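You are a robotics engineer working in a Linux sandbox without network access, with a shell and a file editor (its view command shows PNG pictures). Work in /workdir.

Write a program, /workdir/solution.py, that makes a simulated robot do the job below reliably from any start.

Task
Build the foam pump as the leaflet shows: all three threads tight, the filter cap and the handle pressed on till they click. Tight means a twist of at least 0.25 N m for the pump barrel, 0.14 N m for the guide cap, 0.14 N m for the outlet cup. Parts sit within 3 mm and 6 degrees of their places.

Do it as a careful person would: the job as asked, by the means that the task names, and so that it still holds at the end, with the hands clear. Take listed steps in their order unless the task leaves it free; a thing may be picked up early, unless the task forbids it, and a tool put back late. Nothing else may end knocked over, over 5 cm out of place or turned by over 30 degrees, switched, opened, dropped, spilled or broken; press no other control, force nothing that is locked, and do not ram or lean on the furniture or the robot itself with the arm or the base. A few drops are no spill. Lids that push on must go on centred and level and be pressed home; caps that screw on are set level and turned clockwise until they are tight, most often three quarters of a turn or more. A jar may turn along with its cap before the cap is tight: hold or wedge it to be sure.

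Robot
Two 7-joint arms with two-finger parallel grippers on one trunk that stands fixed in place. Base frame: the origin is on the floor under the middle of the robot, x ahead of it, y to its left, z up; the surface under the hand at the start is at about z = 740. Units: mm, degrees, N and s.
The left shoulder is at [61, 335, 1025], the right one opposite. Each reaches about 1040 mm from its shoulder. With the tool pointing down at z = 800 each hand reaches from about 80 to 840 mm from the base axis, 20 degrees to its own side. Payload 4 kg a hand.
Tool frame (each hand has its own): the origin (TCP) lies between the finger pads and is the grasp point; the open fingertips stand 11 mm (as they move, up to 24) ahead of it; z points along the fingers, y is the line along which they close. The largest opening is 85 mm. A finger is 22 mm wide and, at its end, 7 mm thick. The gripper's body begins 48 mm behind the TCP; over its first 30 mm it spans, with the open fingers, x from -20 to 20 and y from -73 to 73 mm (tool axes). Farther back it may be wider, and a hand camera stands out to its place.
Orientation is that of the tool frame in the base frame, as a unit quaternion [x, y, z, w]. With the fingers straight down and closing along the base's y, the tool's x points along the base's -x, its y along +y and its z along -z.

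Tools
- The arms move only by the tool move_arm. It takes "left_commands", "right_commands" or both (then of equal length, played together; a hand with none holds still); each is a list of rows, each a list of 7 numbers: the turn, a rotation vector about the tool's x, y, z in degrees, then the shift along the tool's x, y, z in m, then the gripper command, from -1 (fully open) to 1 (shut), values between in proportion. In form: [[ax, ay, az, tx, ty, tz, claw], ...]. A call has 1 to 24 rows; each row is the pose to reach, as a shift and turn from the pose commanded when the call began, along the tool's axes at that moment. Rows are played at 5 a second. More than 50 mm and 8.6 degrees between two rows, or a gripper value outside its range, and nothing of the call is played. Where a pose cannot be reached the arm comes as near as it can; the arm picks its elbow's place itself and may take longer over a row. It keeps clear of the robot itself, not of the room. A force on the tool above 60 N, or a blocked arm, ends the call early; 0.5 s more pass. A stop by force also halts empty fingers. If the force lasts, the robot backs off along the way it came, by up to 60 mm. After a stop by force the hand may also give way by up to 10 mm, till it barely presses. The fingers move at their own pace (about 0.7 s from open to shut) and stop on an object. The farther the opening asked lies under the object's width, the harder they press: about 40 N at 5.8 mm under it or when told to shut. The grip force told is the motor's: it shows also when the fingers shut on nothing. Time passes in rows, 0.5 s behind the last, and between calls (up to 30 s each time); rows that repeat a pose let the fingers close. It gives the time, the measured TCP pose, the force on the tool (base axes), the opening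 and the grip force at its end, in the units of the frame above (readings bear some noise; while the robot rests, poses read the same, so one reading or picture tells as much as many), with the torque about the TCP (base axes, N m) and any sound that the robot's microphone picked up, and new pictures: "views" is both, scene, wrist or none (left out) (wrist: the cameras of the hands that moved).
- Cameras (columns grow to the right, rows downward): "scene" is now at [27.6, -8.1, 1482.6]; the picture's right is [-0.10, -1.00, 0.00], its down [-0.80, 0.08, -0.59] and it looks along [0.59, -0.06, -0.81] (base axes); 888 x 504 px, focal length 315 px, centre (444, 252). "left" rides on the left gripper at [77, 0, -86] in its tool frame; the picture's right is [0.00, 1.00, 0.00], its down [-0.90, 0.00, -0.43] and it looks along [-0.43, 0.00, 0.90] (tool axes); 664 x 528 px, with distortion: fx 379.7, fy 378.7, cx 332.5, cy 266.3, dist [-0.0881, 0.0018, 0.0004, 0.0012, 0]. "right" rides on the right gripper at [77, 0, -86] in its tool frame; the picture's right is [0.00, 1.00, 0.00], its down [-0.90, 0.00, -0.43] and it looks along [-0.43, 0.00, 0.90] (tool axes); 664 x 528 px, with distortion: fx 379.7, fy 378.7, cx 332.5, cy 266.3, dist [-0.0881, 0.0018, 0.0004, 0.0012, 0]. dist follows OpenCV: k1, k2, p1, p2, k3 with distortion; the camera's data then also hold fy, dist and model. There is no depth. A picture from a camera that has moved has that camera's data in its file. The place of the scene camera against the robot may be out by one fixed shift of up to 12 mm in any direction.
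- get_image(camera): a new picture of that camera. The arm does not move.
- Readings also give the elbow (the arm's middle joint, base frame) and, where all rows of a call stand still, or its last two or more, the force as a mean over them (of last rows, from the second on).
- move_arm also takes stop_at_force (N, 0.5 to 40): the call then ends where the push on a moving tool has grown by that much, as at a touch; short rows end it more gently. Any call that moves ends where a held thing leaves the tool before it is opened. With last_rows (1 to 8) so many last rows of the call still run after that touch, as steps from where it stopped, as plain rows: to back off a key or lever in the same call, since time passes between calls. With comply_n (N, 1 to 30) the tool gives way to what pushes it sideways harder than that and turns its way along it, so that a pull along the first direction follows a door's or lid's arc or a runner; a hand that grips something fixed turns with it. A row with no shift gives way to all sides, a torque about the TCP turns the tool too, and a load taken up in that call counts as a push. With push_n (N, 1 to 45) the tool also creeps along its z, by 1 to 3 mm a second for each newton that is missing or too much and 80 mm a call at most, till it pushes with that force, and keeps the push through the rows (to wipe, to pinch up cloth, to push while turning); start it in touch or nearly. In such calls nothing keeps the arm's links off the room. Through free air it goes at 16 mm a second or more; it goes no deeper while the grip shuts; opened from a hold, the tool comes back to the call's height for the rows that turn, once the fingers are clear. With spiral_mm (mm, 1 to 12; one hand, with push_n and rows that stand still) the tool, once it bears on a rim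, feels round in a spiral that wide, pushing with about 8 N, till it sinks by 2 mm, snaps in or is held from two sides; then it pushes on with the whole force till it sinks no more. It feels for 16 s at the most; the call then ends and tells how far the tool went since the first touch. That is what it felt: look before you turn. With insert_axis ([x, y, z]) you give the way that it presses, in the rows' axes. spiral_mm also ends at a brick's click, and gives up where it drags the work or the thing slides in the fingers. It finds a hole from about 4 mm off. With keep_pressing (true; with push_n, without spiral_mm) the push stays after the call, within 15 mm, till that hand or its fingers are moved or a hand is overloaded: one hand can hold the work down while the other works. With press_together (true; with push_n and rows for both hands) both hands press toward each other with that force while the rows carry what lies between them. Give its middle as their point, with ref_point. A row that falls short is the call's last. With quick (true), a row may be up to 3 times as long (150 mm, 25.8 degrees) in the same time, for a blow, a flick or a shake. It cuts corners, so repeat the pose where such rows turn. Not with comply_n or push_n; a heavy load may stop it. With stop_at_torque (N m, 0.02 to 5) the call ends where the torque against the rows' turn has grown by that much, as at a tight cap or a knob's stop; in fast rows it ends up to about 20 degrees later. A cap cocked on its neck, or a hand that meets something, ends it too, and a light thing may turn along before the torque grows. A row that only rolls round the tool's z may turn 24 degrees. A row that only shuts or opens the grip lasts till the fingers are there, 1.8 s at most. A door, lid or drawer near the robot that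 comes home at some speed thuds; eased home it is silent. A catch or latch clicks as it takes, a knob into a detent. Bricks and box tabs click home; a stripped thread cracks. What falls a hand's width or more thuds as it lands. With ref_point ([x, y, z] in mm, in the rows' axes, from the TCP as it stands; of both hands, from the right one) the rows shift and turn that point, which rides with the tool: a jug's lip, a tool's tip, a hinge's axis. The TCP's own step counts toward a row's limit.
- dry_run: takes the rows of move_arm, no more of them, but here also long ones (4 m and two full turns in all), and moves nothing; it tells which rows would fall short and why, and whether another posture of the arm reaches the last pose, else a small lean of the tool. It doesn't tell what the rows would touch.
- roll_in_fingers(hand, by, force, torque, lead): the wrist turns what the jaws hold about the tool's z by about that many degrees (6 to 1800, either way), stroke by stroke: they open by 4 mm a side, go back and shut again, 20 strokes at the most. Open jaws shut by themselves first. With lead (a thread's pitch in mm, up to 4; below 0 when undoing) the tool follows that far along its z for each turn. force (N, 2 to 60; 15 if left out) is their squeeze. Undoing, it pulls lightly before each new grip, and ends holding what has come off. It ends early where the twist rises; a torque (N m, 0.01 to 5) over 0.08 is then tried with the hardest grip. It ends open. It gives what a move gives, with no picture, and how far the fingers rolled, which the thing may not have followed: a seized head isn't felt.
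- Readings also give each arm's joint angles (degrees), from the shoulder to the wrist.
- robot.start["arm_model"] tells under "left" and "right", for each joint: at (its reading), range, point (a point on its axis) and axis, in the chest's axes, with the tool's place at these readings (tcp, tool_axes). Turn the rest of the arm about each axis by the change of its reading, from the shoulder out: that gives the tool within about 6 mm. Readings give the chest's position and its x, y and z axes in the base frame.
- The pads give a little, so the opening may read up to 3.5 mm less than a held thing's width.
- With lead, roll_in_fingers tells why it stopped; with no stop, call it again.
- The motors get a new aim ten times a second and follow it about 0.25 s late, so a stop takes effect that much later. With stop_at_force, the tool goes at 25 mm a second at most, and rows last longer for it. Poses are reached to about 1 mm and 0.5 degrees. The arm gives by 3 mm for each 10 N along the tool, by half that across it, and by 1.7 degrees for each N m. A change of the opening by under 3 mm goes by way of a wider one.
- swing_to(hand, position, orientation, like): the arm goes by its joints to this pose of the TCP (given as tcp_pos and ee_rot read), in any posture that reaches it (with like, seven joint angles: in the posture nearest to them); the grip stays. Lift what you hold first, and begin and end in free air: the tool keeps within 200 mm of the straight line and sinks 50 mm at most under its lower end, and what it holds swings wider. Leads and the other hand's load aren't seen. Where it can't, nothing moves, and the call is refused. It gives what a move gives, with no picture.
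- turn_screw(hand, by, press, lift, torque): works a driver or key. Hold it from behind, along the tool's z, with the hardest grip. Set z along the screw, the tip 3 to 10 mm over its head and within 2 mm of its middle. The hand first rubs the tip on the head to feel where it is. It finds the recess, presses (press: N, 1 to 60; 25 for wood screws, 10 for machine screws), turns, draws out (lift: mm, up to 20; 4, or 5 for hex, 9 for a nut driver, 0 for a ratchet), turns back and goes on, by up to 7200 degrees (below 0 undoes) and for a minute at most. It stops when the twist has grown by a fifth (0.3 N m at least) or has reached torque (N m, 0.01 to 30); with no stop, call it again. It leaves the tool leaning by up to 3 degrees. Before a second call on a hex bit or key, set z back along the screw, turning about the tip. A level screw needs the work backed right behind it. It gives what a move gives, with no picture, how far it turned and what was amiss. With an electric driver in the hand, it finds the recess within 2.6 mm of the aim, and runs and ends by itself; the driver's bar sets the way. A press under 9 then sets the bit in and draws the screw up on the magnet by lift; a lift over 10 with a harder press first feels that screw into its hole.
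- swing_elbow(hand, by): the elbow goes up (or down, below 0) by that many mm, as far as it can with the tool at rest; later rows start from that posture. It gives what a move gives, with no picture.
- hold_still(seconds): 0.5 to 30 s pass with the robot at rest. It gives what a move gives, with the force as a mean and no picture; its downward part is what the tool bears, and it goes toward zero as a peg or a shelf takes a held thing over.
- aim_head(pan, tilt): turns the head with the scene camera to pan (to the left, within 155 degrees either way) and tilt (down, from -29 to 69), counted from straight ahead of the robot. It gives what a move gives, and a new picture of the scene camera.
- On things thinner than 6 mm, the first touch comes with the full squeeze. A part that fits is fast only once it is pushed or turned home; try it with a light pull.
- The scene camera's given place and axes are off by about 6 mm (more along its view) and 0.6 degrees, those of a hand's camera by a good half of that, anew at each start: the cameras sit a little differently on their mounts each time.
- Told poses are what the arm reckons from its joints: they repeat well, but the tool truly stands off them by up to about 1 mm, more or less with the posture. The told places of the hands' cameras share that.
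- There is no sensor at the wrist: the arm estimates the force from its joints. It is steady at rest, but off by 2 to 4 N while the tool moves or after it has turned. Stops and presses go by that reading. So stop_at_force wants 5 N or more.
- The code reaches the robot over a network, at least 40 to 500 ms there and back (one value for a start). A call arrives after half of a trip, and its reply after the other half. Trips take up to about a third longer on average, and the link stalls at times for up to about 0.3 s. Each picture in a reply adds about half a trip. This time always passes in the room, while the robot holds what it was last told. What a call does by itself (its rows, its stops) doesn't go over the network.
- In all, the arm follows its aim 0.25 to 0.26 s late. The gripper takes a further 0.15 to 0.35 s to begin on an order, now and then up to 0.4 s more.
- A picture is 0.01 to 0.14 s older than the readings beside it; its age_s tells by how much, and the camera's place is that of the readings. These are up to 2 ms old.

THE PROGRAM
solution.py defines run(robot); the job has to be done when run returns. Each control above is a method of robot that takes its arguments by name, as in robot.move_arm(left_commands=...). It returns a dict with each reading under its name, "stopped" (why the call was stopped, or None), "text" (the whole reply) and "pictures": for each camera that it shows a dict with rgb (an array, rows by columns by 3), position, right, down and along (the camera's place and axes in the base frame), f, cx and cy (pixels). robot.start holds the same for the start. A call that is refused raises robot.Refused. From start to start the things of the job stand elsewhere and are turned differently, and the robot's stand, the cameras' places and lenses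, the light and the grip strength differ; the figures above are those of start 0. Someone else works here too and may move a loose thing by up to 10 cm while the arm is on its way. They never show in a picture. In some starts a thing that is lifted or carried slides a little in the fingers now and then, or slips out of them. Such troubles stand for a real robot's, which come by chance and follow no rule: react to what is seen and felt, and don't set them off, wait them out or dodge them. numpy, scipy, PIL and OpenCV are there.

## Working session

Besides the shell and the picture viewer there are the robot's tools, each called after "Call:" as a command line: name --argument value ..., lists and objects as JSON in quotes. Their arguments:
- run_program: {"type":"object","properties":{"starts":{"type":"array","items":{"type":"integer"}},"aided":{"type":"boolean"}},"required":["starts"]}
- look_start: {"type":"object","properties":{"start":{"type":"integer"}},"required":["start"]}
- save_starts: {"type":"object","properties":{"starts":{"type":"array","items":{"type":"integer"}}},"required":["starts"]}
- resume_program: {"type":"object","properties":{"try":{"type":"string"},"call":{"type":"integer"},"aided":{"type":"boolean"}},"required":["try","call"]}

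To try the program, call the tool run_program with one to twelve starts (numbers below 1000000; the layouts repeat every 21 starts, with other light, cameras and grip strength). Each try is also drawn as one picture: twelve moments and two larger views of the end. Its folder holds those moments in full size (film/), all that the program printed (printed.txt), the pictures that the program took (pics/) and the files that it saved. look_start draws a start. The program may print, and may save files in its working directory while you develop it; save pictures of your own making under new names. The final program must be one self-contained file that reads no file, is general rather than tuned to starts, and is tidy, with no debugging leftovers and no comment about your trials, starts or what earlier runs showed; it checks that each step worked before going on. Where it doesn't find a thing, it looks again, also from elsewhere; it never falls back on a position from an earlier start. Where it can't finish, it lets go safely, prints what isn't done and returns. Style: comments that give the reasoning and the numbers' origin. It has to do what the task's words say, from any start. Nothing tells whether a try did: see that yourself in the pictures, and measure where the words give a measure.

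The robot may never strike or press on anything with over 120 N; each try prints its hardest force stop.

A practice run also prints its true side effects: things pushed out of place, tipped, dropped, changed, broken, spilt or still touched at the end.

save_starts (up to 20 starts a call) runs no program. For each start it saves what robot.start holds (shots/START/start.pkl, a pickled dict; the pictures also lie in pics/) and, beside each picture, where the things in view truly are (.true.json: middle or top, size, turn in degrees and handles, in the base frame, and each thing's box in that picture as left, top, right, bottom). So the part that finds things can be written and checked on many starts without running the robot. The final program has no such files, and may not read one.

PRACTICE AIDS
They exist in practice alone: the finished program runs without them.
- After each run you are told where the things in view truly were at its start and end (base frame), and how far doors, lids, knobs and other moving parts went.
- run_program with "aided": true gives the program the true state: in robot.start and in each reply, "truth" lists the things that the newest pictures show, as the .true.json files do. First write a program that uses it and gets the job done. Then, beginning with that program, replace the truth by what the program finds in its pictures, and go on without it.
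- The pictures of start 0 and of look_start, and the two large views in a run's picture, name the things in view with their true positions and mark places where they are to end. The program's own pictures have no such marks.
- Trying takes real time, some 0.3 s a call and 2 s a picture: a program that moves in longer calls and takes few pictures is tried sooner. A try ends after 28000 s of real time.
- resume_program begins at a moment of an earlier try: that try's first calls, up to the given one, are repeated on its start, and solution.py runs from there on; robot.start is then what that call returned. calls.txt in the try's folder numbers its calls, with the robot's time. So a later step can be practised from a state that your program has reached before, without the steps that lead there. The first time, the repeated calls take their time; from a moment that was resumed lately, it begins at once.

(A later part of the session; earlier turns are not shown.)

```bash
cd /workdir/dev; ls; wc -l p?_*.py; cat f4.py; cat col.py; cat t_common.py
```

```text
b1.py
b2.py
b3.py
b4.py
b5.py
b6.py
b7.py
c1.py
c2.py
c3.py
cal6L.npy
col.py
d1.py
d2.py
d3.py
d4.py
d5.py
e1.py
e2.py
e3.py
e4.py
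e5.py
ed.py
f1.py
f2.py
f3.py
f4.py
g1.py
g2.py
g3.py
g4.py
hook.py
lg.py
lib0.py
lib1.py
mk.py
mont.py
old
p1_shapes.py
p2_parts.py
p3_vision.py
p4_arm.py
p5_bench.py
p6_plan.py
p7_steps.py
s1.py
s2.py
s3.py
shots.py
t1.py
t2.py
t3.py
t4.py
t5.py
t_common.py
v0.py
v1.py
x1.py
  261 p1_shapes.py
  131 p2_parts.py
  261 p3_vision.py
  139 p4_arm.py
  301 p5_bench.py
  142 p6_plan.py
  313 p7_steps.py
 1548 total
# evidence on the seat: for the part that is there, and for the next ones that are not
from col import *
import collections
from multiprocessing import Pool
cv2.setNumThreads(1)
S=[s for s in collect(['018','019','021_start6'],('inspect',))]
def one(i):
    s=S[i];j=job_of(s);v,a=view_of(s);N=[]
    for q in j.parts:
        if q.fitted: q.at=q.seat(j.base)
    globals()['note']=lambda tag,*v,**k:N.append(v)
    part=[q for q in j.parts if q.seated and not q.fitted][0];j.measure_seated(part,v)
    out=[(part.kind.name,'there',max(n[1] for n in N),len(N),top(part.solid())-top(placed(part.kind.solid,part.seat(j.base))),s['run'],s['call'])]
    if part.at[2,3]-part.seat(j.base)[2,3]<2:
        part.fitted=True;part.at=part.seat(j.base);nx=[q for q in j.parts if not q.fitted and q.station==part.station]
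        if nx:
            N.clear();j.measure_seated(nx[0],v);out.append((nx[0].kind.name,'absent',max(n[1] for n in N),len(N),0,s['run'],s['call']))
    return out
t0=time.time()
with Pool(2) as P: Rs=sum(P.map(one,range(len(S))),[])
G=collections.defaultdict(list)
for r in Rs: G[r[:2]].append(r)
for k,rs in sorted(G.items()):
    sc=np.sort([r[2] for r in rs]);h=np.array([r[4] for r in rs]);lo=h[h<3.5]
    print(k,len(rs),np.round(sc[:3] if k[1]=='there' else sc[::-1][:4],2).tolist(),round(float(np.median(sc)),2),*((sum(r[3]>1 for r in rs),'h',np.round([lo.min(),np.median(lo),lo.max()],1),np.round(np.sort(h[h>=3.5])[[0,-1]],1) if (h>=3.5).any() else '') if k[1]=='there' else ()))
print(time.time()-t0)
# collect views with their states from dev logs
from t_common import *
def collect(runs,tags):
    out=[]
    for f in sorted(sum([glob.glob(f'/workdir/runs/{r}*/log.pkl') for r in runs],[])):
        L=pickle.load(open(f,'rb'));pic=None;truth=[];seen={}
        for e in L:
            r=e.get('reply')
            if r:
                for t in r.get('truth',[]): seen.setdefault(t['name'],{})
                if r.get('truth'):
                    names={t['name'] for t in r['truth']};truth=list(r['truth'])+[t for t in truth if t['name'] not in names]
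                for h in('left','right'):
                    if h in r['pictures']: pic=(h,r['pictures'][h],r)
            elif e['note'] in tags and e['state']:
                out.append(dict(run=f.split('/')[3],call=e['call'],tag=e['note'],raw=e['raw'],text=e['values'],state=e['state'],hand=pic[0],pic=pic[1],truth=truth,at=e['at']))
    return out
def view_of(s):
    a=s['state']['arms'][s['hand']=='right'];p=dict(s['pic']);p['rgb']=cv2.imdecode(p['rgb'],1)
    return View(p,a['at']@a['camera'],placed(hand_solid(a['width']),a['at'])),a
class R0:
    start={'chest position':np.array([0,0,1025.])}
def job_of(s):
    j=Job.__new__(Job);j.parts=leaflet_steps();j.arms=[Arm.__new__(Arm),Arm.__new__(Arm)]
    for a,n in zip(j.arms,('left','right')): a.name=n;a.side=1 if n=='left' else -1
    restore(j,copy.deepcopy(s['state']));return j
import pickle,glob,json,sys,time,os
for f in sorted(glob.glob('/workdir/dev/p[0-9]_*.py')): exec(compile(open(f).read(),f,'exec'))
_h=open('/workdir/dev/hook.py').read();exec(_h[:_h.index('def note')])
def note(*a,**k): pass
def sheet(ims,cols,out='/tmp/m.png'):
    ims=list(ims)
    while len(ims)%cols: ims.append(ims[0]*0)
    cv2.imwrite(out,np.vstack([np.hstack(ims[i:i+cols]) for i in range(0,len(ims),cols)])[...,::-1])
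def load(run):
    L=pickle.load(open(glob.glob(f'/workdir/runs/{run}*/log.pkl')[0],'rb'))
    for e in L:
        for p in (e.get('reply') or {}).get('pictures',{}).values(): p['rgb']=cv2.imdecode(p['rgb'],1)
    return L
def shot(i):
    st=pickle.load(open(f'/workdir/shots/{i}/start.pkl','rb'));T=[]
    for c in('scene','left','right'):
        d=json.load(open(f'/workdir/shots/{i}/pics/000_{c}.true.json'));d=d if isinstance(d,list) else d['things']
        T+=[t for t in d if not any(t['name']==u['name'] and t['centre']==u['centre'] for u in T)]
    return st,T
```

```bash
cd /workdir/dev; cat p1_shapes.py p2_parts.py
```

```text
"""Build the foam pump in the order of its leaflet.

Every part is a turned shape, so it is found by its colour and then placed to a fraction of a
millimetre by laying its outline on the edges of a hand camera's picture. Each part is looked at
just before it is gripped, again in the fingers together with its seat, and once more when it is
in place. Units are mm, degrees and N; poses are 4 x 4 matrices in the base frame.
"""
import copy
import functools
import itertools

import cv2
import numpy as np
from scipy.ndimage import maximum_filter, maximum_filter1d
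from scipy.spatial import ConvexHull
from scipy.spatial.transform import Rotation


class Trouble(Exception):
    """A step did not work; it may be tried again after a new look."""


# ------------------------------------------------------------------------------------- poses

UP = np.array([0.0, 0.0, 1.0])
FINGERS_DOWN = np.diag([-1.0, 1.0, -1.0])


def pose(position=(0, 0, 0), rotation=np.eye(3)):
    matrix = np.eye(4)
    matrix[:3, :3], matrix[:3, 3] = rotation, position
    return matrix


def turn(yaw, tilt=0.0, lean=0.0):
    return Rotation.from_euler("ZYX", [yaw, tilt, lean], degrees=True).as_matrix()


def attitude(yaw, tilt=0.0, lean=0.0):
    """Tool axes. At yaw 0 the camera is on the robot's side; a tilt above 0 lifts the camera."""
    return turn(yaw, tilt, lean) @ FINGERS_DOWN


def nudge(six):
    """The pose made of a shift and a rotation vector."""
    return pose(six[:3], cv2.Rodrigues(np.radians(np.asarray(six[3:], float)))[0])


def shifted(matrix, by):
    return pose(matrix[:3, 3] + by, matrix[:3, :3])


def inverse(matrix):
    return np.linalg.inv(matrix)


def carry(matrix, points):
    return points @ matrix[:3, :3].T + matrix[:3, 3]


def turned(matrix, yaws):
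    return [matrix @ pose(rotation=turn(yaw)) for yaw in yaws]


def length(vectors):
    return np.linalg.norm(vectors, axis=-1)


def unit(vectors):
    return vectors / (length(vectors)[..., None] + 1e-9)


def slant(matrix):
    """The angle between a thing's axis and the vertical."""
    return float(np.degrees(np.arccos(np.clip(matrix[2, 2], -1, 1))))


def askew(matrix):
    """Neither upright nor upside down."""
    return 6 < slant(matrix) < 174


def heading(vector):
    return np.degrees(np.arctan2(vector[1], vector[0]))


def steps(reach, step):
    count = int(round(reach / step))
    return np.arange(-count, count + 1) * float(step)


# ------------------------------------------------------------------------------------ shapes

class Turned:
    """A body of revolution about z, given by the corners (radius, height) of its section."""
    CELL = 0.2

    def __init__(self, *section):
        self.section = np.array(section, float)
        self.radius, self.height = self.section.max(axis=0)
        # The section as a bitmap, a little shrunk so that a surface does not hide itself.
        cells = np.zeros((int(self.height / self.CELL) + 9, int(self.radius / self.CELL) + 9), np.uint8)
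        cv2.fillPoly(cells, [np.round(self.section / self.CELL).astype(np.int32) + (0, 4)], 1)
        self.cells = cv2.erode(cells, np.ones((3, 3), np.uint8)).astype(bool)
        self.sides = list(zip(self.section, np.roll(self.section, -1, axis=0)))

    @staticmethod
    def circle(radius, height, spacing):
        angle = np.linspace(0, 2 * np.pi, max(8, int(2 * np.pi * radius / spacing)), endpoint=False)
        cos, sin = np.cos(angle), np.sin(angle)
        return np.c_[radius * cos, radius * sin, height + 0 * cos], np.c_[-sin, cos, 0 * cos]

    def edges(self, eye, spacing):
        """Points and directions of the rims, and of the lines where the walls turn out of sight."""
        found = [self.circle(r, z, spacing) for r, z in self.section if r > 0]
        for (r0, z0), (r1, z1) in self.sides:
            if abs(z1 - z0) < 2 * spacing or min(r0, r1) == 0:
                continue
            cosine = (r0 + (r1 - r0) / (z1 - z0) * (eye[2] - z0)) / (np.hypot(*eye[:2]) + 1e-6)
            for sign in (-1, 1) if abs(cosine) < 1 else ():
                angle = np.arctan2(eye[1], eye[0]) + sign * np.arccos(cosine)
                a, b = (np.array([r * np.cos(angle), r * np.sin(angle), z]) for r, z in ((r0, z0), (r1, z1)))
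                found.append(line(a, b, spacing))
        return tuple(np.vstack(column) for column in zip(*found))

    def skin(self, spacing):
        """Points spread over the surface."""
        rings = [line(np.r_[a, 0], np.r_[b, 0], spacing)[0] for a, b in self.sides if max(a[0], b[0]) > 0]
        return np.vstack([self.circle(r, z, spacing)[0] for r, z, _ in np.vstack(rings)])

    def hides(self, points, eye):
        """Which points the body hides from the eye, by stepping along each line of sight."""
        sight = unit(eye - points)
        middle, reach = UP * self.height / 2, np.hypot(self.radius, self.height / 2)
        nearest = ((middle - points) * sight).sum(axis=1)
        near = (length(points + nearest[:, None] * sight - middle) < reach) & (nearest > -reach)
        along = np.maximum(nearest[near] - reach, 0.7)[:, None] + np.arange(0, 2 * reach, 0.9)
        walk = points[near, None] + along[..., None] * sight[near, None]
        rows = np.clip(walk[..., 2] / self.CELL + 4.5, 0, len(self.cells) - 1).astype(int)
        columns = np.minimum(np.hypot(walk[..., 0], walk[..., 1]) / self.CELL + 0.5, self.cells.shape[1] - 1)
        hidden = np.zeros(len(points), bool)
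        hidden[near] = self.cells[rows, columns.astype(int)].any(axis=1)
        return hidden

    def gap(self, points):
        """Distance of the points from the surface; far off, from the enclosing cylinder."""
        flat = np.c_[np.hypot(points[:, 0], points[:, 1]), points[:, 2]]
        apart = length(np.maximum(np.maximum(flat - (self.radius, self.height), -flat), 0))
        near = apart < 30
        a, side = self.section, np.roll(self.section, -1, axis=0) - self.section
        off = flat[near, None] - a
        share = np.clip((off * side).sum(axis=2) / (side * side).sum(axis=1), 0, 1)
        apart[near] = length(off - share[..., None] * side).min(axis=1)
        return apart

    def rests(self):
        """The poses in which it can lie on a level surface at height 0, upright first: one for
        each side of the section's convex hull that is long enough to carry it."""
        both = np.vstack([self.section, self.section * (-1, 1)])
        hull = ConvexHull(both)
        sides = [(np.degrees(np.arctan2(abs(r), -z)), -offset) for (r, z, offset), (i, j)
                 in zip(hull.equations, hull.simplices) if r > -1e-6 and length(both[i] - both[j]) > 8]
        return [pose(UP * height, turn(0, angle)) for angle, height in sorted(sides)]


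class Ball(Turned):
    def __init__(self, radius):
        angle = np.linspace(0, np.pi, 13)
        super().__init__(*zip(np.round(radius * np.sin(angle), 3), radius - radius * np.cos(angle)))

    def edges(self, eye, spacing):
        sight = unit(eye - UP * self.radius)
        across = unit(np.cross(sight, [0.6, 0.8, 0.0]))
        axes = np.array([across, np.cross(sight, across), sight])
        points, directions = self.circle(self.radius, 0, spacing / 2)
        return points @ axes + UP * self.radius, directions @ axes

    def rests(self):
        return [pose()]


class Block:
    """A box between two corners."""

    def __init__(self, low, high):
        self.low, self.high = np.minimum(low, high).astype(float), np.maximum(low, high).astype(float)

    def edges(self, eye, spacing):
        """The border of the top face."""
        (x0, y0, _), (x1, y1, z) = self.low, self.high
        corners = np.array([[x0, y0, z], [x1, y0, z], [x1, y1, z], [x0, y1, z]])
        found = [line(a, b, 2 * spacing) for a, b in zip(corners, np.roll(corners, -1, axis=0))]
        return tuple(np.vstack(column) for column in zip(*found))

    def skin(self, spacing):
        ticks = [np.linspace(a, b, 2 + int((b - a) / spacing)) for a, b in zip(self.low, self.high)]
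        grid = np.stack(np.meshgrid(*ticks), axis=-1).reshape(-1, 3)
        return grid[((grid == self.low) | (grid == self.high)).any(axis=1)]

    def hides(self, points, eye):
        sight = unit(eye - points) + 1e-9
        a, b = (self.low + 0.2 - points) / sight, (self.high - 0.2 - points) / sight
        enter = np.maximum(np.minimum(a, b).max(axis=1), 0.7)
        return enter < np.minimum(np.maximum(a, b).min(axis=1), length(eye - points))

    def gap(self, points):
        out = np.maximum(self.low - points, points - self.high)
        return length(np.maximum(out, 0)) + np.minimum(out.max(axis=1), 0)


def line(a, b, spacing):
    count = max(1, int(length(b - a) / spacing))
    return a + (np.arange(count)[:, None] + 0.5) / count * (b - a), np.tile(unit(b - a), (count, 1))


# A "solid" is a list of (shape, pose) pairs.

def placed(solid, matrix):
    return [(shape, matrix @ local) for shape, local in solid]


def top(solid):
    """The height of its highest point."""
    return max(carry(at, shape.skin(5))[:, 2].max() for shape, at in solid)


def gaps(solid, points):
    """The distance of each point from the solid."""
    return np.min([np.full(len(points), np.inf)] + [shape.gap(carry(inverse(at), points)) for shape, at in solid], axis=0)


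def gap(solid, points):
    return gaps(solid, points).min()


def finger_tip(opening):
    """How far the fingertips stand ahead of the TCP: 11 mm when open, and they swing forward on
    links of 57.5 mm to 24 mm when shut."""
    return np.sqrt(57.5 ** 2 - (opening / 2 - 5.5) ** 2) - 33


def hand_solid(opening, whole=False):
    """The fingers in the tool frame; if whole, also the body, the wrist and the camera.
    Sizes are those of the robot's description, filled in from side views of the hand."""
    y, tip = opening / 2, finger_tip(opening)
    blocks = [Block((-20, -40, -80), (20, 40, -48))]
    for s in (-1, 1):
        blocks += [Block((-11, s * y, tip - 38), (11, s * (y + 7.5), tip)),
                   Block((-7.5, s * (y + 7), tip - 38), (7.5, s * (y + 15), tip - 6)),
                   Block((-19, s * y, -60), (19, s * (y + 30), tip - 38)),
                   Block((-19, s * 20, -80), (19, s * 73, -40))]
    if whole:
        blocks += [Block((-42, -42, -330), (42, 42, -70)), Block((-62, -22, -135), (0, 22, -85)),
                   Block((58, -20, -120), (100, 20, -74)), Block((0, -50, -195), (75, 50, -145))]
    return [(block, pose()) for block in blocks]


@functools.lru_cache(maxsize=None)
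def hand_cloud(opening):
    """Points over the whole hand, the closer the nearer to the fingertips."""
    return np.vstack([block.skin(6 if block.high[2] > 0 else 16) for block, _ in hand_solid(opening, whole=True)])


# ---------------------------------------------------------------------------------- the pump

class Kind:
    """A kind of part. Its section is measured from close pictures, its foot at height 0.

    width, grip: the diameter that the fingers hold, and the height of the hold's middle.
    depth: how far the fingertips should reach past that middle.
    bare: the height from which on it is bare metal instead of its colour.
    """

    def __init__(self, name, colour, width, grip, depth, shape, either_way=False, bare=np.inf):
        self.name, self.colour, self.width, self.grip, self.depth = name, colour, width, grip, depth
        self.shape, self.either_way = shape, either_way
        self.solid = [(shape, pose())]
        coat = shape.skin(2)[shape.skin(2)[:, 2] < bare]
        self.coat = coat[np.linspace(0, len(coat) - 1, 89).astype(int)]

    def flipped(self, at):
        return at @ pose(UP * self.shape.height, turn(0, 180))

    def ways(self):
        """Every way in which it can lie, the yaws so close that its ends move by 7 mm at most."""
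        rests = [rest for rest in self.shape.rests() if slant(rest) < 91 or not self.either_way]
        count = int(np.pi * max(self.shape.height, 2 * self.shape.radius) / 7)
        return [pose(rotation=turn(yaw)) @ rest for rest in rests
                for yaw in (np.arange(count) * 360 / count if askew(rest) else [0])]


MARBLE = Kind("marble", "blue", 16, 7.7, 6, Ball(7.7), either_way=True)
CAGE = Kind("valve cage", "white", 23.6, 13, 5.5, Turned(
    (9.4, 0), (11.3, 0), (11.9, 1.1), (11.9, 18.6), (2.6, 19.3), (2.8, 17), (9, 17)))
FILTER = Kind("air filter", "dark", 30, 19, 6, Turned(
    (0, 0), (13.8, 0), (14.9, 1.8), (14.8, 24.7), (13.6, 26.3), (0, 26.3)), either_way=True)
SEAL = Kind("barrel seal", "dark", 57, 2.5, 5.5, Turned(
    (22.5, 0), (28, 0), (28.6, 2.9), (22.5, 4.7)), either_way=True)
FILTER_CAP = Kind("filter cap", "green", 45, 19, 11, Turned(
    (19.8, 0), (22.5, 0), (22.5, 28.5), (21, 30), (0, 30), (0, 27), (19.8, 27)))
CUP = Kind("outlet cup", "blue", 41.2, 19, 11, Turned(
    (17.5, 0), (20.7, 0), (21, 25), (17.9, 30.5), (18.4, 46.9), (15.1, 46.9), (13.8, 31), (11.4, 31), (4.7, 31),
    (4.7, 27), (17.5, 27)))
BARREL = Kind("pump barrel", "red", 50.6, 85, 15, Turned(
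    (22.4, 0), (27.5, 0), (27.5, 15.1), (25.4, 17.3), (25.1, 104.2), (22.9, 105.3)))
PISTON = Kind("piston", "dark", 12, 105, 16, Turned(
    (0, 0), (21.2, 0), (21.1, 11.4), (6.1, 11.9), (5.9, 123.6), (4.8, 125), (0, 125)), bare=12.5)
GUIDE_CAP = Kind("guide cap", "yellow", 58.2, 9, 7, Turned(
    (26, 0), (29.1, 0), (28.6, 16), (11, 16), (11, 20.9), (10, 21.9), (6.4, 21.9), (6.4, 14.5), (26, 13)))
BUFFER = Kind("rubber buffer", "orange", 27.5, 5.5, 4, Turned(
    (7, 0), (13.7, 0), (14, 9.3), (12.9, 10.8), (7.6, 10.8), (6.5, 9.2)), either_way=True)
HANDLE = Kind("pump handle", "white", 48, 18, 10, Turned(
    (6.5, 0), (12, 0), (12.5, 8), (24, 13.8), (24, 22.5), (22, 25.6), (0, 27), (0, 20), (6.5, 20)))

# The base: a plate with its three stations along x, seen from the robot AIR IN on the left.
PLATE_TOP = 17
INLET, MIDDLE, OUTLET = -78, 0, 78
PLATE = Block((-114.7, -54.9, 0), (114.7, 54.9, 14))  # to the middle of its rounded edge
STATIONS = {
    INLET: Turned((15.9, PLATE_TOP), (19, PLATE_TOP), (19, 32.1), (15.9, 31.7)),
    MIDDLE: Turned((0, PLATE_TOP), (30, PLATE_TOP), (30.1, 26.1), (21.2, 26.1), (20.6, 44), (12.7, 42.3),
                   (12.6, 37.7), (5.4, 37.3), (5.4, 32), (0, 32)),
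    OUTLET: Turned((0, PLATE_TOP), (22, PLATE_TOP), (22.1, 32.2), (16.3, 32.5), (15.3, 44.9), (12.6, 43.4),
                   (12.6, 38.8), (5.4, 38.7), (5.4, 34), (0, 34))}
BASE = [(PLATE, pose())] + [(shape, pose((x, 0, 0))) for x, shape in STATIONS.items()]

# The board has two rails across it; its frame is that of the seal that lies on them.
RAIL_TOP, BOARD_TOP = 18, 8
PLANK = Block((-39.5, -38, 0), (140.5, 38, BOARD_TOP))
BOARD = [(PLANK, pose())] + [(Block((x - 3, -30, 0), (x + 3, 30, RAIL_TOP)), pose()) for x in (-15, 15)]

# The leaflet leans back by 30 degrees on a prop; its frame is at the middle of its lower edge.
# It is seen only from afar, so as an obstacle it is taken 10 mm larger.
SHEET = [(Block((0, -210, -6), (305, 210, 0)), pose(rotation=turn(0, -60)))]
LEAFLET = [(Block((-10, -220, -40), (315, 220, 10)), SHEET[0][1]), (Block((40, -220, 0), (200, 220, 90)), pose())]


class Part:
    """A step of the leaflet, and where its part is. Heights count from the table.

    level: the part's foot when it is home. mouth: the top of what it goes into or over.
    rim: what the fingertips must stay above. twist: for a thread, the least torque asked for.
    """

    def __init__(self, kind, station, level, mouth, rim, twist=None, clicks=False):
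        self.kind, self.station, self.level, self.mouth, self.rim = kind, station, level, mouth, rim
        self.twist, self.clicks = twist, clicks
        self.rise = mouth - level
        # Set on loosely, a thread stands three turns high, and a catch rests on its bead.
        self.slack = 3 * PITCH if twist else 2 if clicks else 0
        self.at, self.last, self.itself = None, None, self
        self.fell, self.seated, self.fitted, self.failures = False, False, False, 0

    def moved_to(self, at):
        """The same part as if it stood elsewhere."""
        other = copy.copy(self)
        other.at = at
        return other

    def lose(self, near, fell=False):
        self.at, self.last, self.fell, self.seated = None, near, self.fell or fell, False

    def seat(self, base):
        return base @ pose((self.station, 0, self.level))

    def try_seat(self, base):
        """A lost part may have landed on its seat: the next look there will tell."""
        self.at, self.seated = shifted(self.seat(base), UP * self.rise), True

    def perches(self, base, tilts):
        """Poses on its seat, from home up to the mouth, leaning by these angles to any side."""
        middle = UP * self.kind.shape.height / 2
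        return [self.seat(base) @ pose(middle + UP * lift, turn(yaw, tilt)) @ pose(-middle)
                for lift in np.arange(0, self.rise + 7, 3 if tilts == [0] else 6)
                for tilt in tilts for yaw in (range(0, 360, 45) if tilt else [0])]

    def solid(self):
        return placed(self.kind.solid, self.at)


PITCH = 2
HOME = 3  # how far off its place the task lets a part be


def leaflet_steps():
    return [Part(MARBLE, MIDDLE, 36, 44.5, 44.5), Part(MARBLE, OUTLET, 37, 45.5, 45.5),
            Part(CAGE, MIDDLE, 37.8, 52, 44.5), Part(CAGE, OUTLET, 38.6, 53, 45.5),
            Part(FILTER, INLET, 16.7, 32.5, 32.5), Part(SEAL, MIDDLE, 26.5, 57.5, 26.5),
            Part(FILTER_CAP, INLET, 17.5, 43, 17, clicks=True), Part(CUP, OUTLET, 33.1, 58.5, 32.7, twist=0.14),
            Part(BARREL, MIDDLE, 31.9, 57.5, 31.7, twist=0.25), Part(PISTON, MIDDLE, 56.7, 137, 137),
            Part(GUIDE_CAP, MIDDLE, 125.7, 182, 0, twist=0.14), Part(BUFFER, MIDDLE, 147.2, 182, 141),
            Part(HANDLE, MIDDLE, 167.3, 182, 0, clicks=True)]
```

```bash
cd /workdir/dev; cat p3_vision.py
```

```text
# ---------------------------------------------------------------------------------- pictures

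TABLE = 740.0  # as told; it is measured at the start


def spots(step):
    """A grid over all of the table that the arms can reach."""
    x, y = np.meshgrid(np.arange(260, 1000, step), np.arange(-600, 601, step), indexing="ij")
    return np.stack([x, y, np.full(x.shape, TABLE)], axis=-1)


def told_pose(picture):
    u, _, vt = np.linalg.svd(np.array([picture["right"], picture["down"], picture["along"]]).T)
    return pose(picture["position"], u @ vt)


class View:
    """One picture with its camera's pose. own: what rides with the camera and hides things."""

    def __init__(self, picture, camera, own=()):
        self.pose, self.own = camera, list(own)
        self.focal = np.array([picture["f"], picture.get("fy", picture["f"])])
        self.centre = np.array([picture["cx"], picture["cy"]])
        self.dist = np.array(picture.get("dist", np.zeros(5)), float)
        self.size = np.array(picture["rgb"].shape[1::-1])
        self.rgb = cv2.GaussianBlur(picture["rgb"].astype(np.float32), (0, 0), 0.7)
        self.slopes, self.colours = {}, {}

    @property
    def eye(self):
        return self.pose[:3, 3]

    def project(self, points):
        local = (points - self.eye) @ self.pose[:3, :3]
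        depth = np.maximum(local[..., 2], 1.0)
        # Beyond 1.3 the lens polynomial would fold points back into the picture.
        x, y = np.clip(local[..., 0] / depth, -1.6, 1.6), np.clip(local[..., 1] / depth, -1.3, 1.3)
        k1, k2, p1, p2, k3 = self.dist
        rr = x * x + y * y
        scale = 1 + rr * (k1 + rr * (k2 + rr * k3))
        bent = [x * scale + 2 * p1 * x * y + p2 * (rr + 2 * x * x), y * scale + p1 * (rr + 2 * y * y) + 2 * p2 * x * y]
        return np.stack(bent, axis=-1) * self.focal + self.centre

    def normals(self, points, directions):
        along = unit(self.project(points + 0.1 * directions) - self.project(points))
        return np.stack([along[..., 1], -along[..., 0]], axis=-1)

    def pixel_size(self, point):
        return length(point - self.eye) / self.focal[0]

    def sees(self, points, solid=()):
        pixels = self.project(points)
        seen = ((pixels > 3) & (pixels < self.size - 4)).all(axis=1)
        for shape, at in list(solid) + self.own:
            back = inverse(at)
            seen[seen] = ~shape.hides(carry(back, points[seen]), carry(back, self.eye))
        return seen

    def outline(self, solid, others=(), spacing=2.5):
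        """The visible edge points of a solid and their directions; spacing is in pixels."""
        points, directions = [], []
        for shape, at in solid:
            local, along = shape.edges(carry(inverse(at), self.eye), spacing * self.pixel_size(at[:3, 3]))
            points.append(carry(at, local))
            directions.append(along @ at[:3, :3].T)
        points, directions = np.vstack(points), np.vstack(directions)
        seen = self.sees(points, list(solid) + list(others))
        return points[seen], directions[seen]

    def colour(self, name):
        """For each pixel, from 0 to 1, whether it has this colour. The brighter half of the table,
        which is bare wood, stands in for white; that takes out the light and the camera's cast.
        White and dark things differ from its shadows only by standing out from their ground."""
        if not self.colours:
            table = spots(10).reshape(-1, 3)
            wood = sample(self.rgb, self.project(table[self.sees(table)]))
            wood = wood[wood.sum(axis=1).argsort()][len(wood) // 2:len(wood) * 4 // 5]
            red, green, blue = np.moveaxis(np.log((self.rgb + 8) / (np.median(wood, axis=0) + 8)), 2, 0)
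            warm, leafy = red - blue, green - (red + blue) / 2
            grey = self.rgb.mean(axis=2)
            window = 2 * int(12 * self.focal[0] / (self.eye[2] - TABLE)) + 1  # 100 mm, at a quarter of the size
            ground = cv2.resize(cv2.medianBlur(grey[::4, ::4].astype(np.uint8), window), grey.shape[::-1])
            light = np.log((grey + 8) / (ground + 8.0))
            plain = ramp(warm, -0.75, -0.55) * ramp(warm, 0.25, 0.1) * ramp(np.abs(leafy), 0.14, 0.08)
            self.colours = {"blue": ramp(warm, -0.3, -0.6) * ramp(leafy, 0.2, 0.1),
                            "green": ramp(leafy, 0.04, 0.14) * ramp(warm, 0.05, -0.1),
                            "yellow": ramp(leafy, 0.04, 0.14) * ramp(warm, 0.1, 0.3),
                            "orange": ramp(warm, 0.32, 0.55) * ramp(np.abs(leafy), 0.2, 0.1),
                            "red": ramp(leafy, -0.1, -0.2) * ramp(warm, 0.1, 0.3),
                            "white": plain * ramp(light, 0.03, 0.15) * ramp(warm, 0.0, -0.08),
                            "dark": plain * ramp(light, -0.15, -0.4),
                            "slate": plain * ramp(warm, -0.05, -0.14) * ramp(red + green + blue, -0.3, -0.9)}
        return self.colours[name].astype(np.float32, copy=False)

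    def edge(self, pixels, normals, blur=0):
        """Strength of an edge with these normals: the colour's slope across it less that along it,
        relative to the brightness there, so that an edge counts alike in sun and shade."""
        if blur not in self.slopes:
            rgb = cv2.GaussianBlur(self.rgb, (0, 0), blur) if blur else self.rgb
            level = cv2.GaussianBlur(rgb.mean(axis=2), (0, 0), 2 + blur)[..., None] + 25
            self.slopes[blur] = [cv2.Sobel(rgb, cv2.CV_32F, *order) * (1 + blur / 2) / (8 * level)
                                 for order in ((1, 0), (0, 1))]
        gx, gy = (sample(slope, pixels) for slope in self.slopes[blur])
        nx, ny = normals[..., :1], normals[..., 1:]
        return np.maximum(length(gx * nx + gy * ny) - length(gx * ny - gy * nx), 0)

    def match(self, points, directions, width):
        """For each point the clearest edge within some widths (pixels) along its normal."""
        pixels, normals = self.project(points), self.normals(points, directions)
        offsets = steps(3 * width, 0.5)
        edge = self.edge(pixels[:, None] + offsets[:, None] * normals[:, None], normals[:, None])
        before, here, after = edge[:, :-2], edge[:, 1:-1], edge[:, 2:]
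        peak = here * (here > before) * (here >= after)
        best = (peak / (peak + 0.03) * np.exp(-0.5 * (offsets[1:-1] / width) ** 2)).argmax(axis=1)
        at = np.arange(len(points)), best
        bend = np.minimum(before[at] - 2 * here[at] + after[at], -1e-9)
        offset = offsets[best + 1] + np.clip(0.25 * (before[at] - after[at]) / bend, -0.5, 0.5)
        # Grain gives slopes of about 0.005; twice that is taken for an edge.
        weight = np.where(peak[at] > 0.01, peak[at] / (peak[at] + 0.02), 0)
        return pixels + offset[:, None] * normals, normals, weight


def ramp(value, zero, one):
    return np.clip((value - zero) / (one - zero), 0, 1)


def sample(image, pixels):
    flat = pixels.reshape(-1, 2).astype(np.float32)
    padded = np.vstack([flat, np.zeros((1024 - len(flat) % 1024, 2), np.float32)]).reshape(-1, 1024, 2)
    values = cv2.remap(image, padded, None, cv2.INTER_LINEAR)
    return values.reshape(-1, *image.shape[2:])[:len(flat)].reshape(pixels.shape[:-1] + image.shape[2:])


def solve(misfit, start, spread, weight, width):
    """Robust least squares: misfit(x) is in pixels, and x is drawn to 0 with the given spread."""
    x, free = np.array(start, float), np.flatnonzero(spread)
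    prior = 1 / np.asarray(spread, float)[free] ** 2
    error = misfit(x)
    slope = np.array([(misfit(x + 0.01 * np.eye(len(x))[i]) - error) / 0.01 for i in free]).T
    for _ in range(4):
        trust = weight / (1 + (error / (0.6 * width)) ** 2)
        step = -np.linalg.solve(slope.T @ (trust[:, None] * slope) + np.diag(prior),
                                slope.T @ (trust * error) + prior * x[free])
        x[free] += step
        error = error + slope @ step
    return x, error


def refine(views, solid, frame, spread, others=(), widths=(2.0, 1.4, 1.0)):
    """Lay a solid (given in frame) on the pictures' edges by moving the frame along and about its
    own axes, as far as spread allows. Returns the frame and the share of the outline that fits."""
    x = np.zeros(6)
    for width in widths:
        now, seen = frame @ nudge(x), []
        for view in views:
            points, directions = view.outline(placed(solid, now), others)
            if len(points) >= 12:
                seen.append((view, carry(inverse(now), points), *view.match(points, directions, width)))
        if not seen:
            return frame, 0.0

        def misfit(trial):
            return np.concatenate([((view.project(carry(frame @ nudge(trial), points)) - pixels) * normals).sum(axis=1)
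                                   for view, points, pixels, normals, _ in seen])

        weight = np.concatenate([entry[-1] for entry in seen])
        x, error = solve(misfit, x, spread, weight, width)
    return frame @ nudge(x), float(np.mean((weight > 0) & (np.abs(error) < 0.9)))


def search(views, solid, frame, shifts, others=(), blur=0):
    """How well the outline meets edges (0 to 1) for each shift of the frame, in base axes."""
    total, count = np.zeros(len(shifts)), 0
    for view in views:
        points, directions = view.outline(placed(solid, frame), others, spacing=4 + blur)
        if len(points) >= 8:
            edge = view.edge(view.project(points + shifts[:, None]), view.normals(points, directions), blur)
            total += (edge / (edge + 0.04)).sum(axis=1)
            count += len(points)
    return total / max(count, 20)


def grid(reach, step, first=(1, 0, 0), second=(0, 1, 0)):
    a, b = np.meshgrid(steps(reach, step), steps(reach, step))
    near = np.hypot(a, b) <= reach + step / 2
    return a[near][:, None] * np.array(first, float) + b[near][:, None] * np.array(second, float)


def best_frame(views, solid, frames, shifts, others=(), blur=0, favour=1.0):
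    """The best of the frames at its best shift, and its score. favour weighs the shifts."""
    scores = np.array([search(views, solid, frame, shifts, others, blur) for frame in frames]) * favour
    i, j = np.unravel_index(scores.argmax(), scores.shape)
    return shifted(frames[i], shifts[j]), float(scores[i, j])


def evidence(view, kind, at, others):
    """How surely a part is there, up to 1: its outline shows, and the edges of what it would hide do not."""
    solid = placed(kind.solid, at)
    points, directions = view.outline(solid, others)
    if len(points) < 12:
        return 0.0
    total, count = clearness(view, points, directions).sum(), len(points)
    near = [other for other in others if gap([other], at[None, :3, 3]) < 3 * kind.shape.radius]
    if near:
        points, directions = view.outline(near, others)
        hidden = ~view.sees(points, solid)
        total -= clearness(view, points[hidden], directions[hidden]).sum() / 2
    return total / count


def tint(view, kind, at, others, shifts=np.zeros((1, 3))):
    """For each shift of a part, how far it has its colour; 1 if that cannot be seen. Shade and
    shine take some of the colour, so two fifths count as all."""
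    coat = carry(at, kind.coat)
    coat = coat[view.sees(coat, others)]
    if len(coat) < 8:
        return np.ones(len(shifts))
    return ramp(sample(view.colour(kind.colour), view.project(coat + shifts[:, None])).mean(axis=1), 0, 0.4)


def clearness(view, points, directions):
    """The clearest edge within a pixel of each point, from 0 to 1."""
    normals = view.normals(points, directions)[:, None]
    edge = view.edge(view.project(points)[:, None] + steps(1, 0.5)[:, None] * normals, normals).max(axis=1)
    return edge / (edge + 0.04)


# The sharp edges of an open finger in the tool frame, as they show in the hand's camera: two of
# the pad's inner face and four of its light flank.
FINGER_EDGES = np.array([
    [(-11, 42.8, -20), (-11, 42.8, 6)], [(-7, 42.6, 10.8), (7, 42.6, 10.8)],
    [(10.5, 44, 8.65), (10.5, 48.5, 8.65)], [(10.5, 45, -25.8), (10.5, 49, -25.8)],
    [(10.5, 49.7, -22), (10.5, 49.7, 7)], [(10.5, 44.45, -22), (10.5, 44.45, 7)]])


def calibrate(pictures, told):
    """A hand camera sits some millimetres off its told place on the hand. Find the place that lays
    the open fingers on their edges."""
    lines = [line(*(edge * (1, side, 1)), 0.7) for edge in FINGER_EDGES for side in (-1, 1)]
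    points, directions = (np.vstack(column) for column in zip(*lines))
    views = [View(picture, told) for picture in pictures]
    lens = views[0]
    # In the camera's axes: across, down, and along the view, where it is off the most.
    shifts = np.array(list(itertools.product(steps(11, 0.7), steps(11, 0.7), steps(18, 1.5))))
    pixels = lens.project(points[::4] - (shifts @ told[:3, :3].T)[:, None])
    edges = [view.edge(pixels, lens.normals(points[::4], directions[::4]), blur=1.5) for view in views]
    x = np.r_[shifts[sum((edge / (edge + 0.06)).mean(axis=1) for edge in edges).argmax()], 0, 0, 0]
    for width in (2.5, 1.5, 1.0):
        for view in views:
            view.pose = told @ nudge(x)
        pixels, normals, weight = map(np.concatenate, zip(*(view.match(points, directions, width) for view in views)))

        def misfit(trial):
            lens.pose = told @ nudge(trial)
            return ((np.tile(lens.project(points), (len(views), 1)) - pixels) * normals).sum(axis=1)

        # Points on one straight edge share their error, so each counts for little.
        x, _ = solve(misfit, x, [5, 5, 5, 0.25, 0.25, 0.25], 0.1 * weight, width)
    return told @ nudge(x)
```

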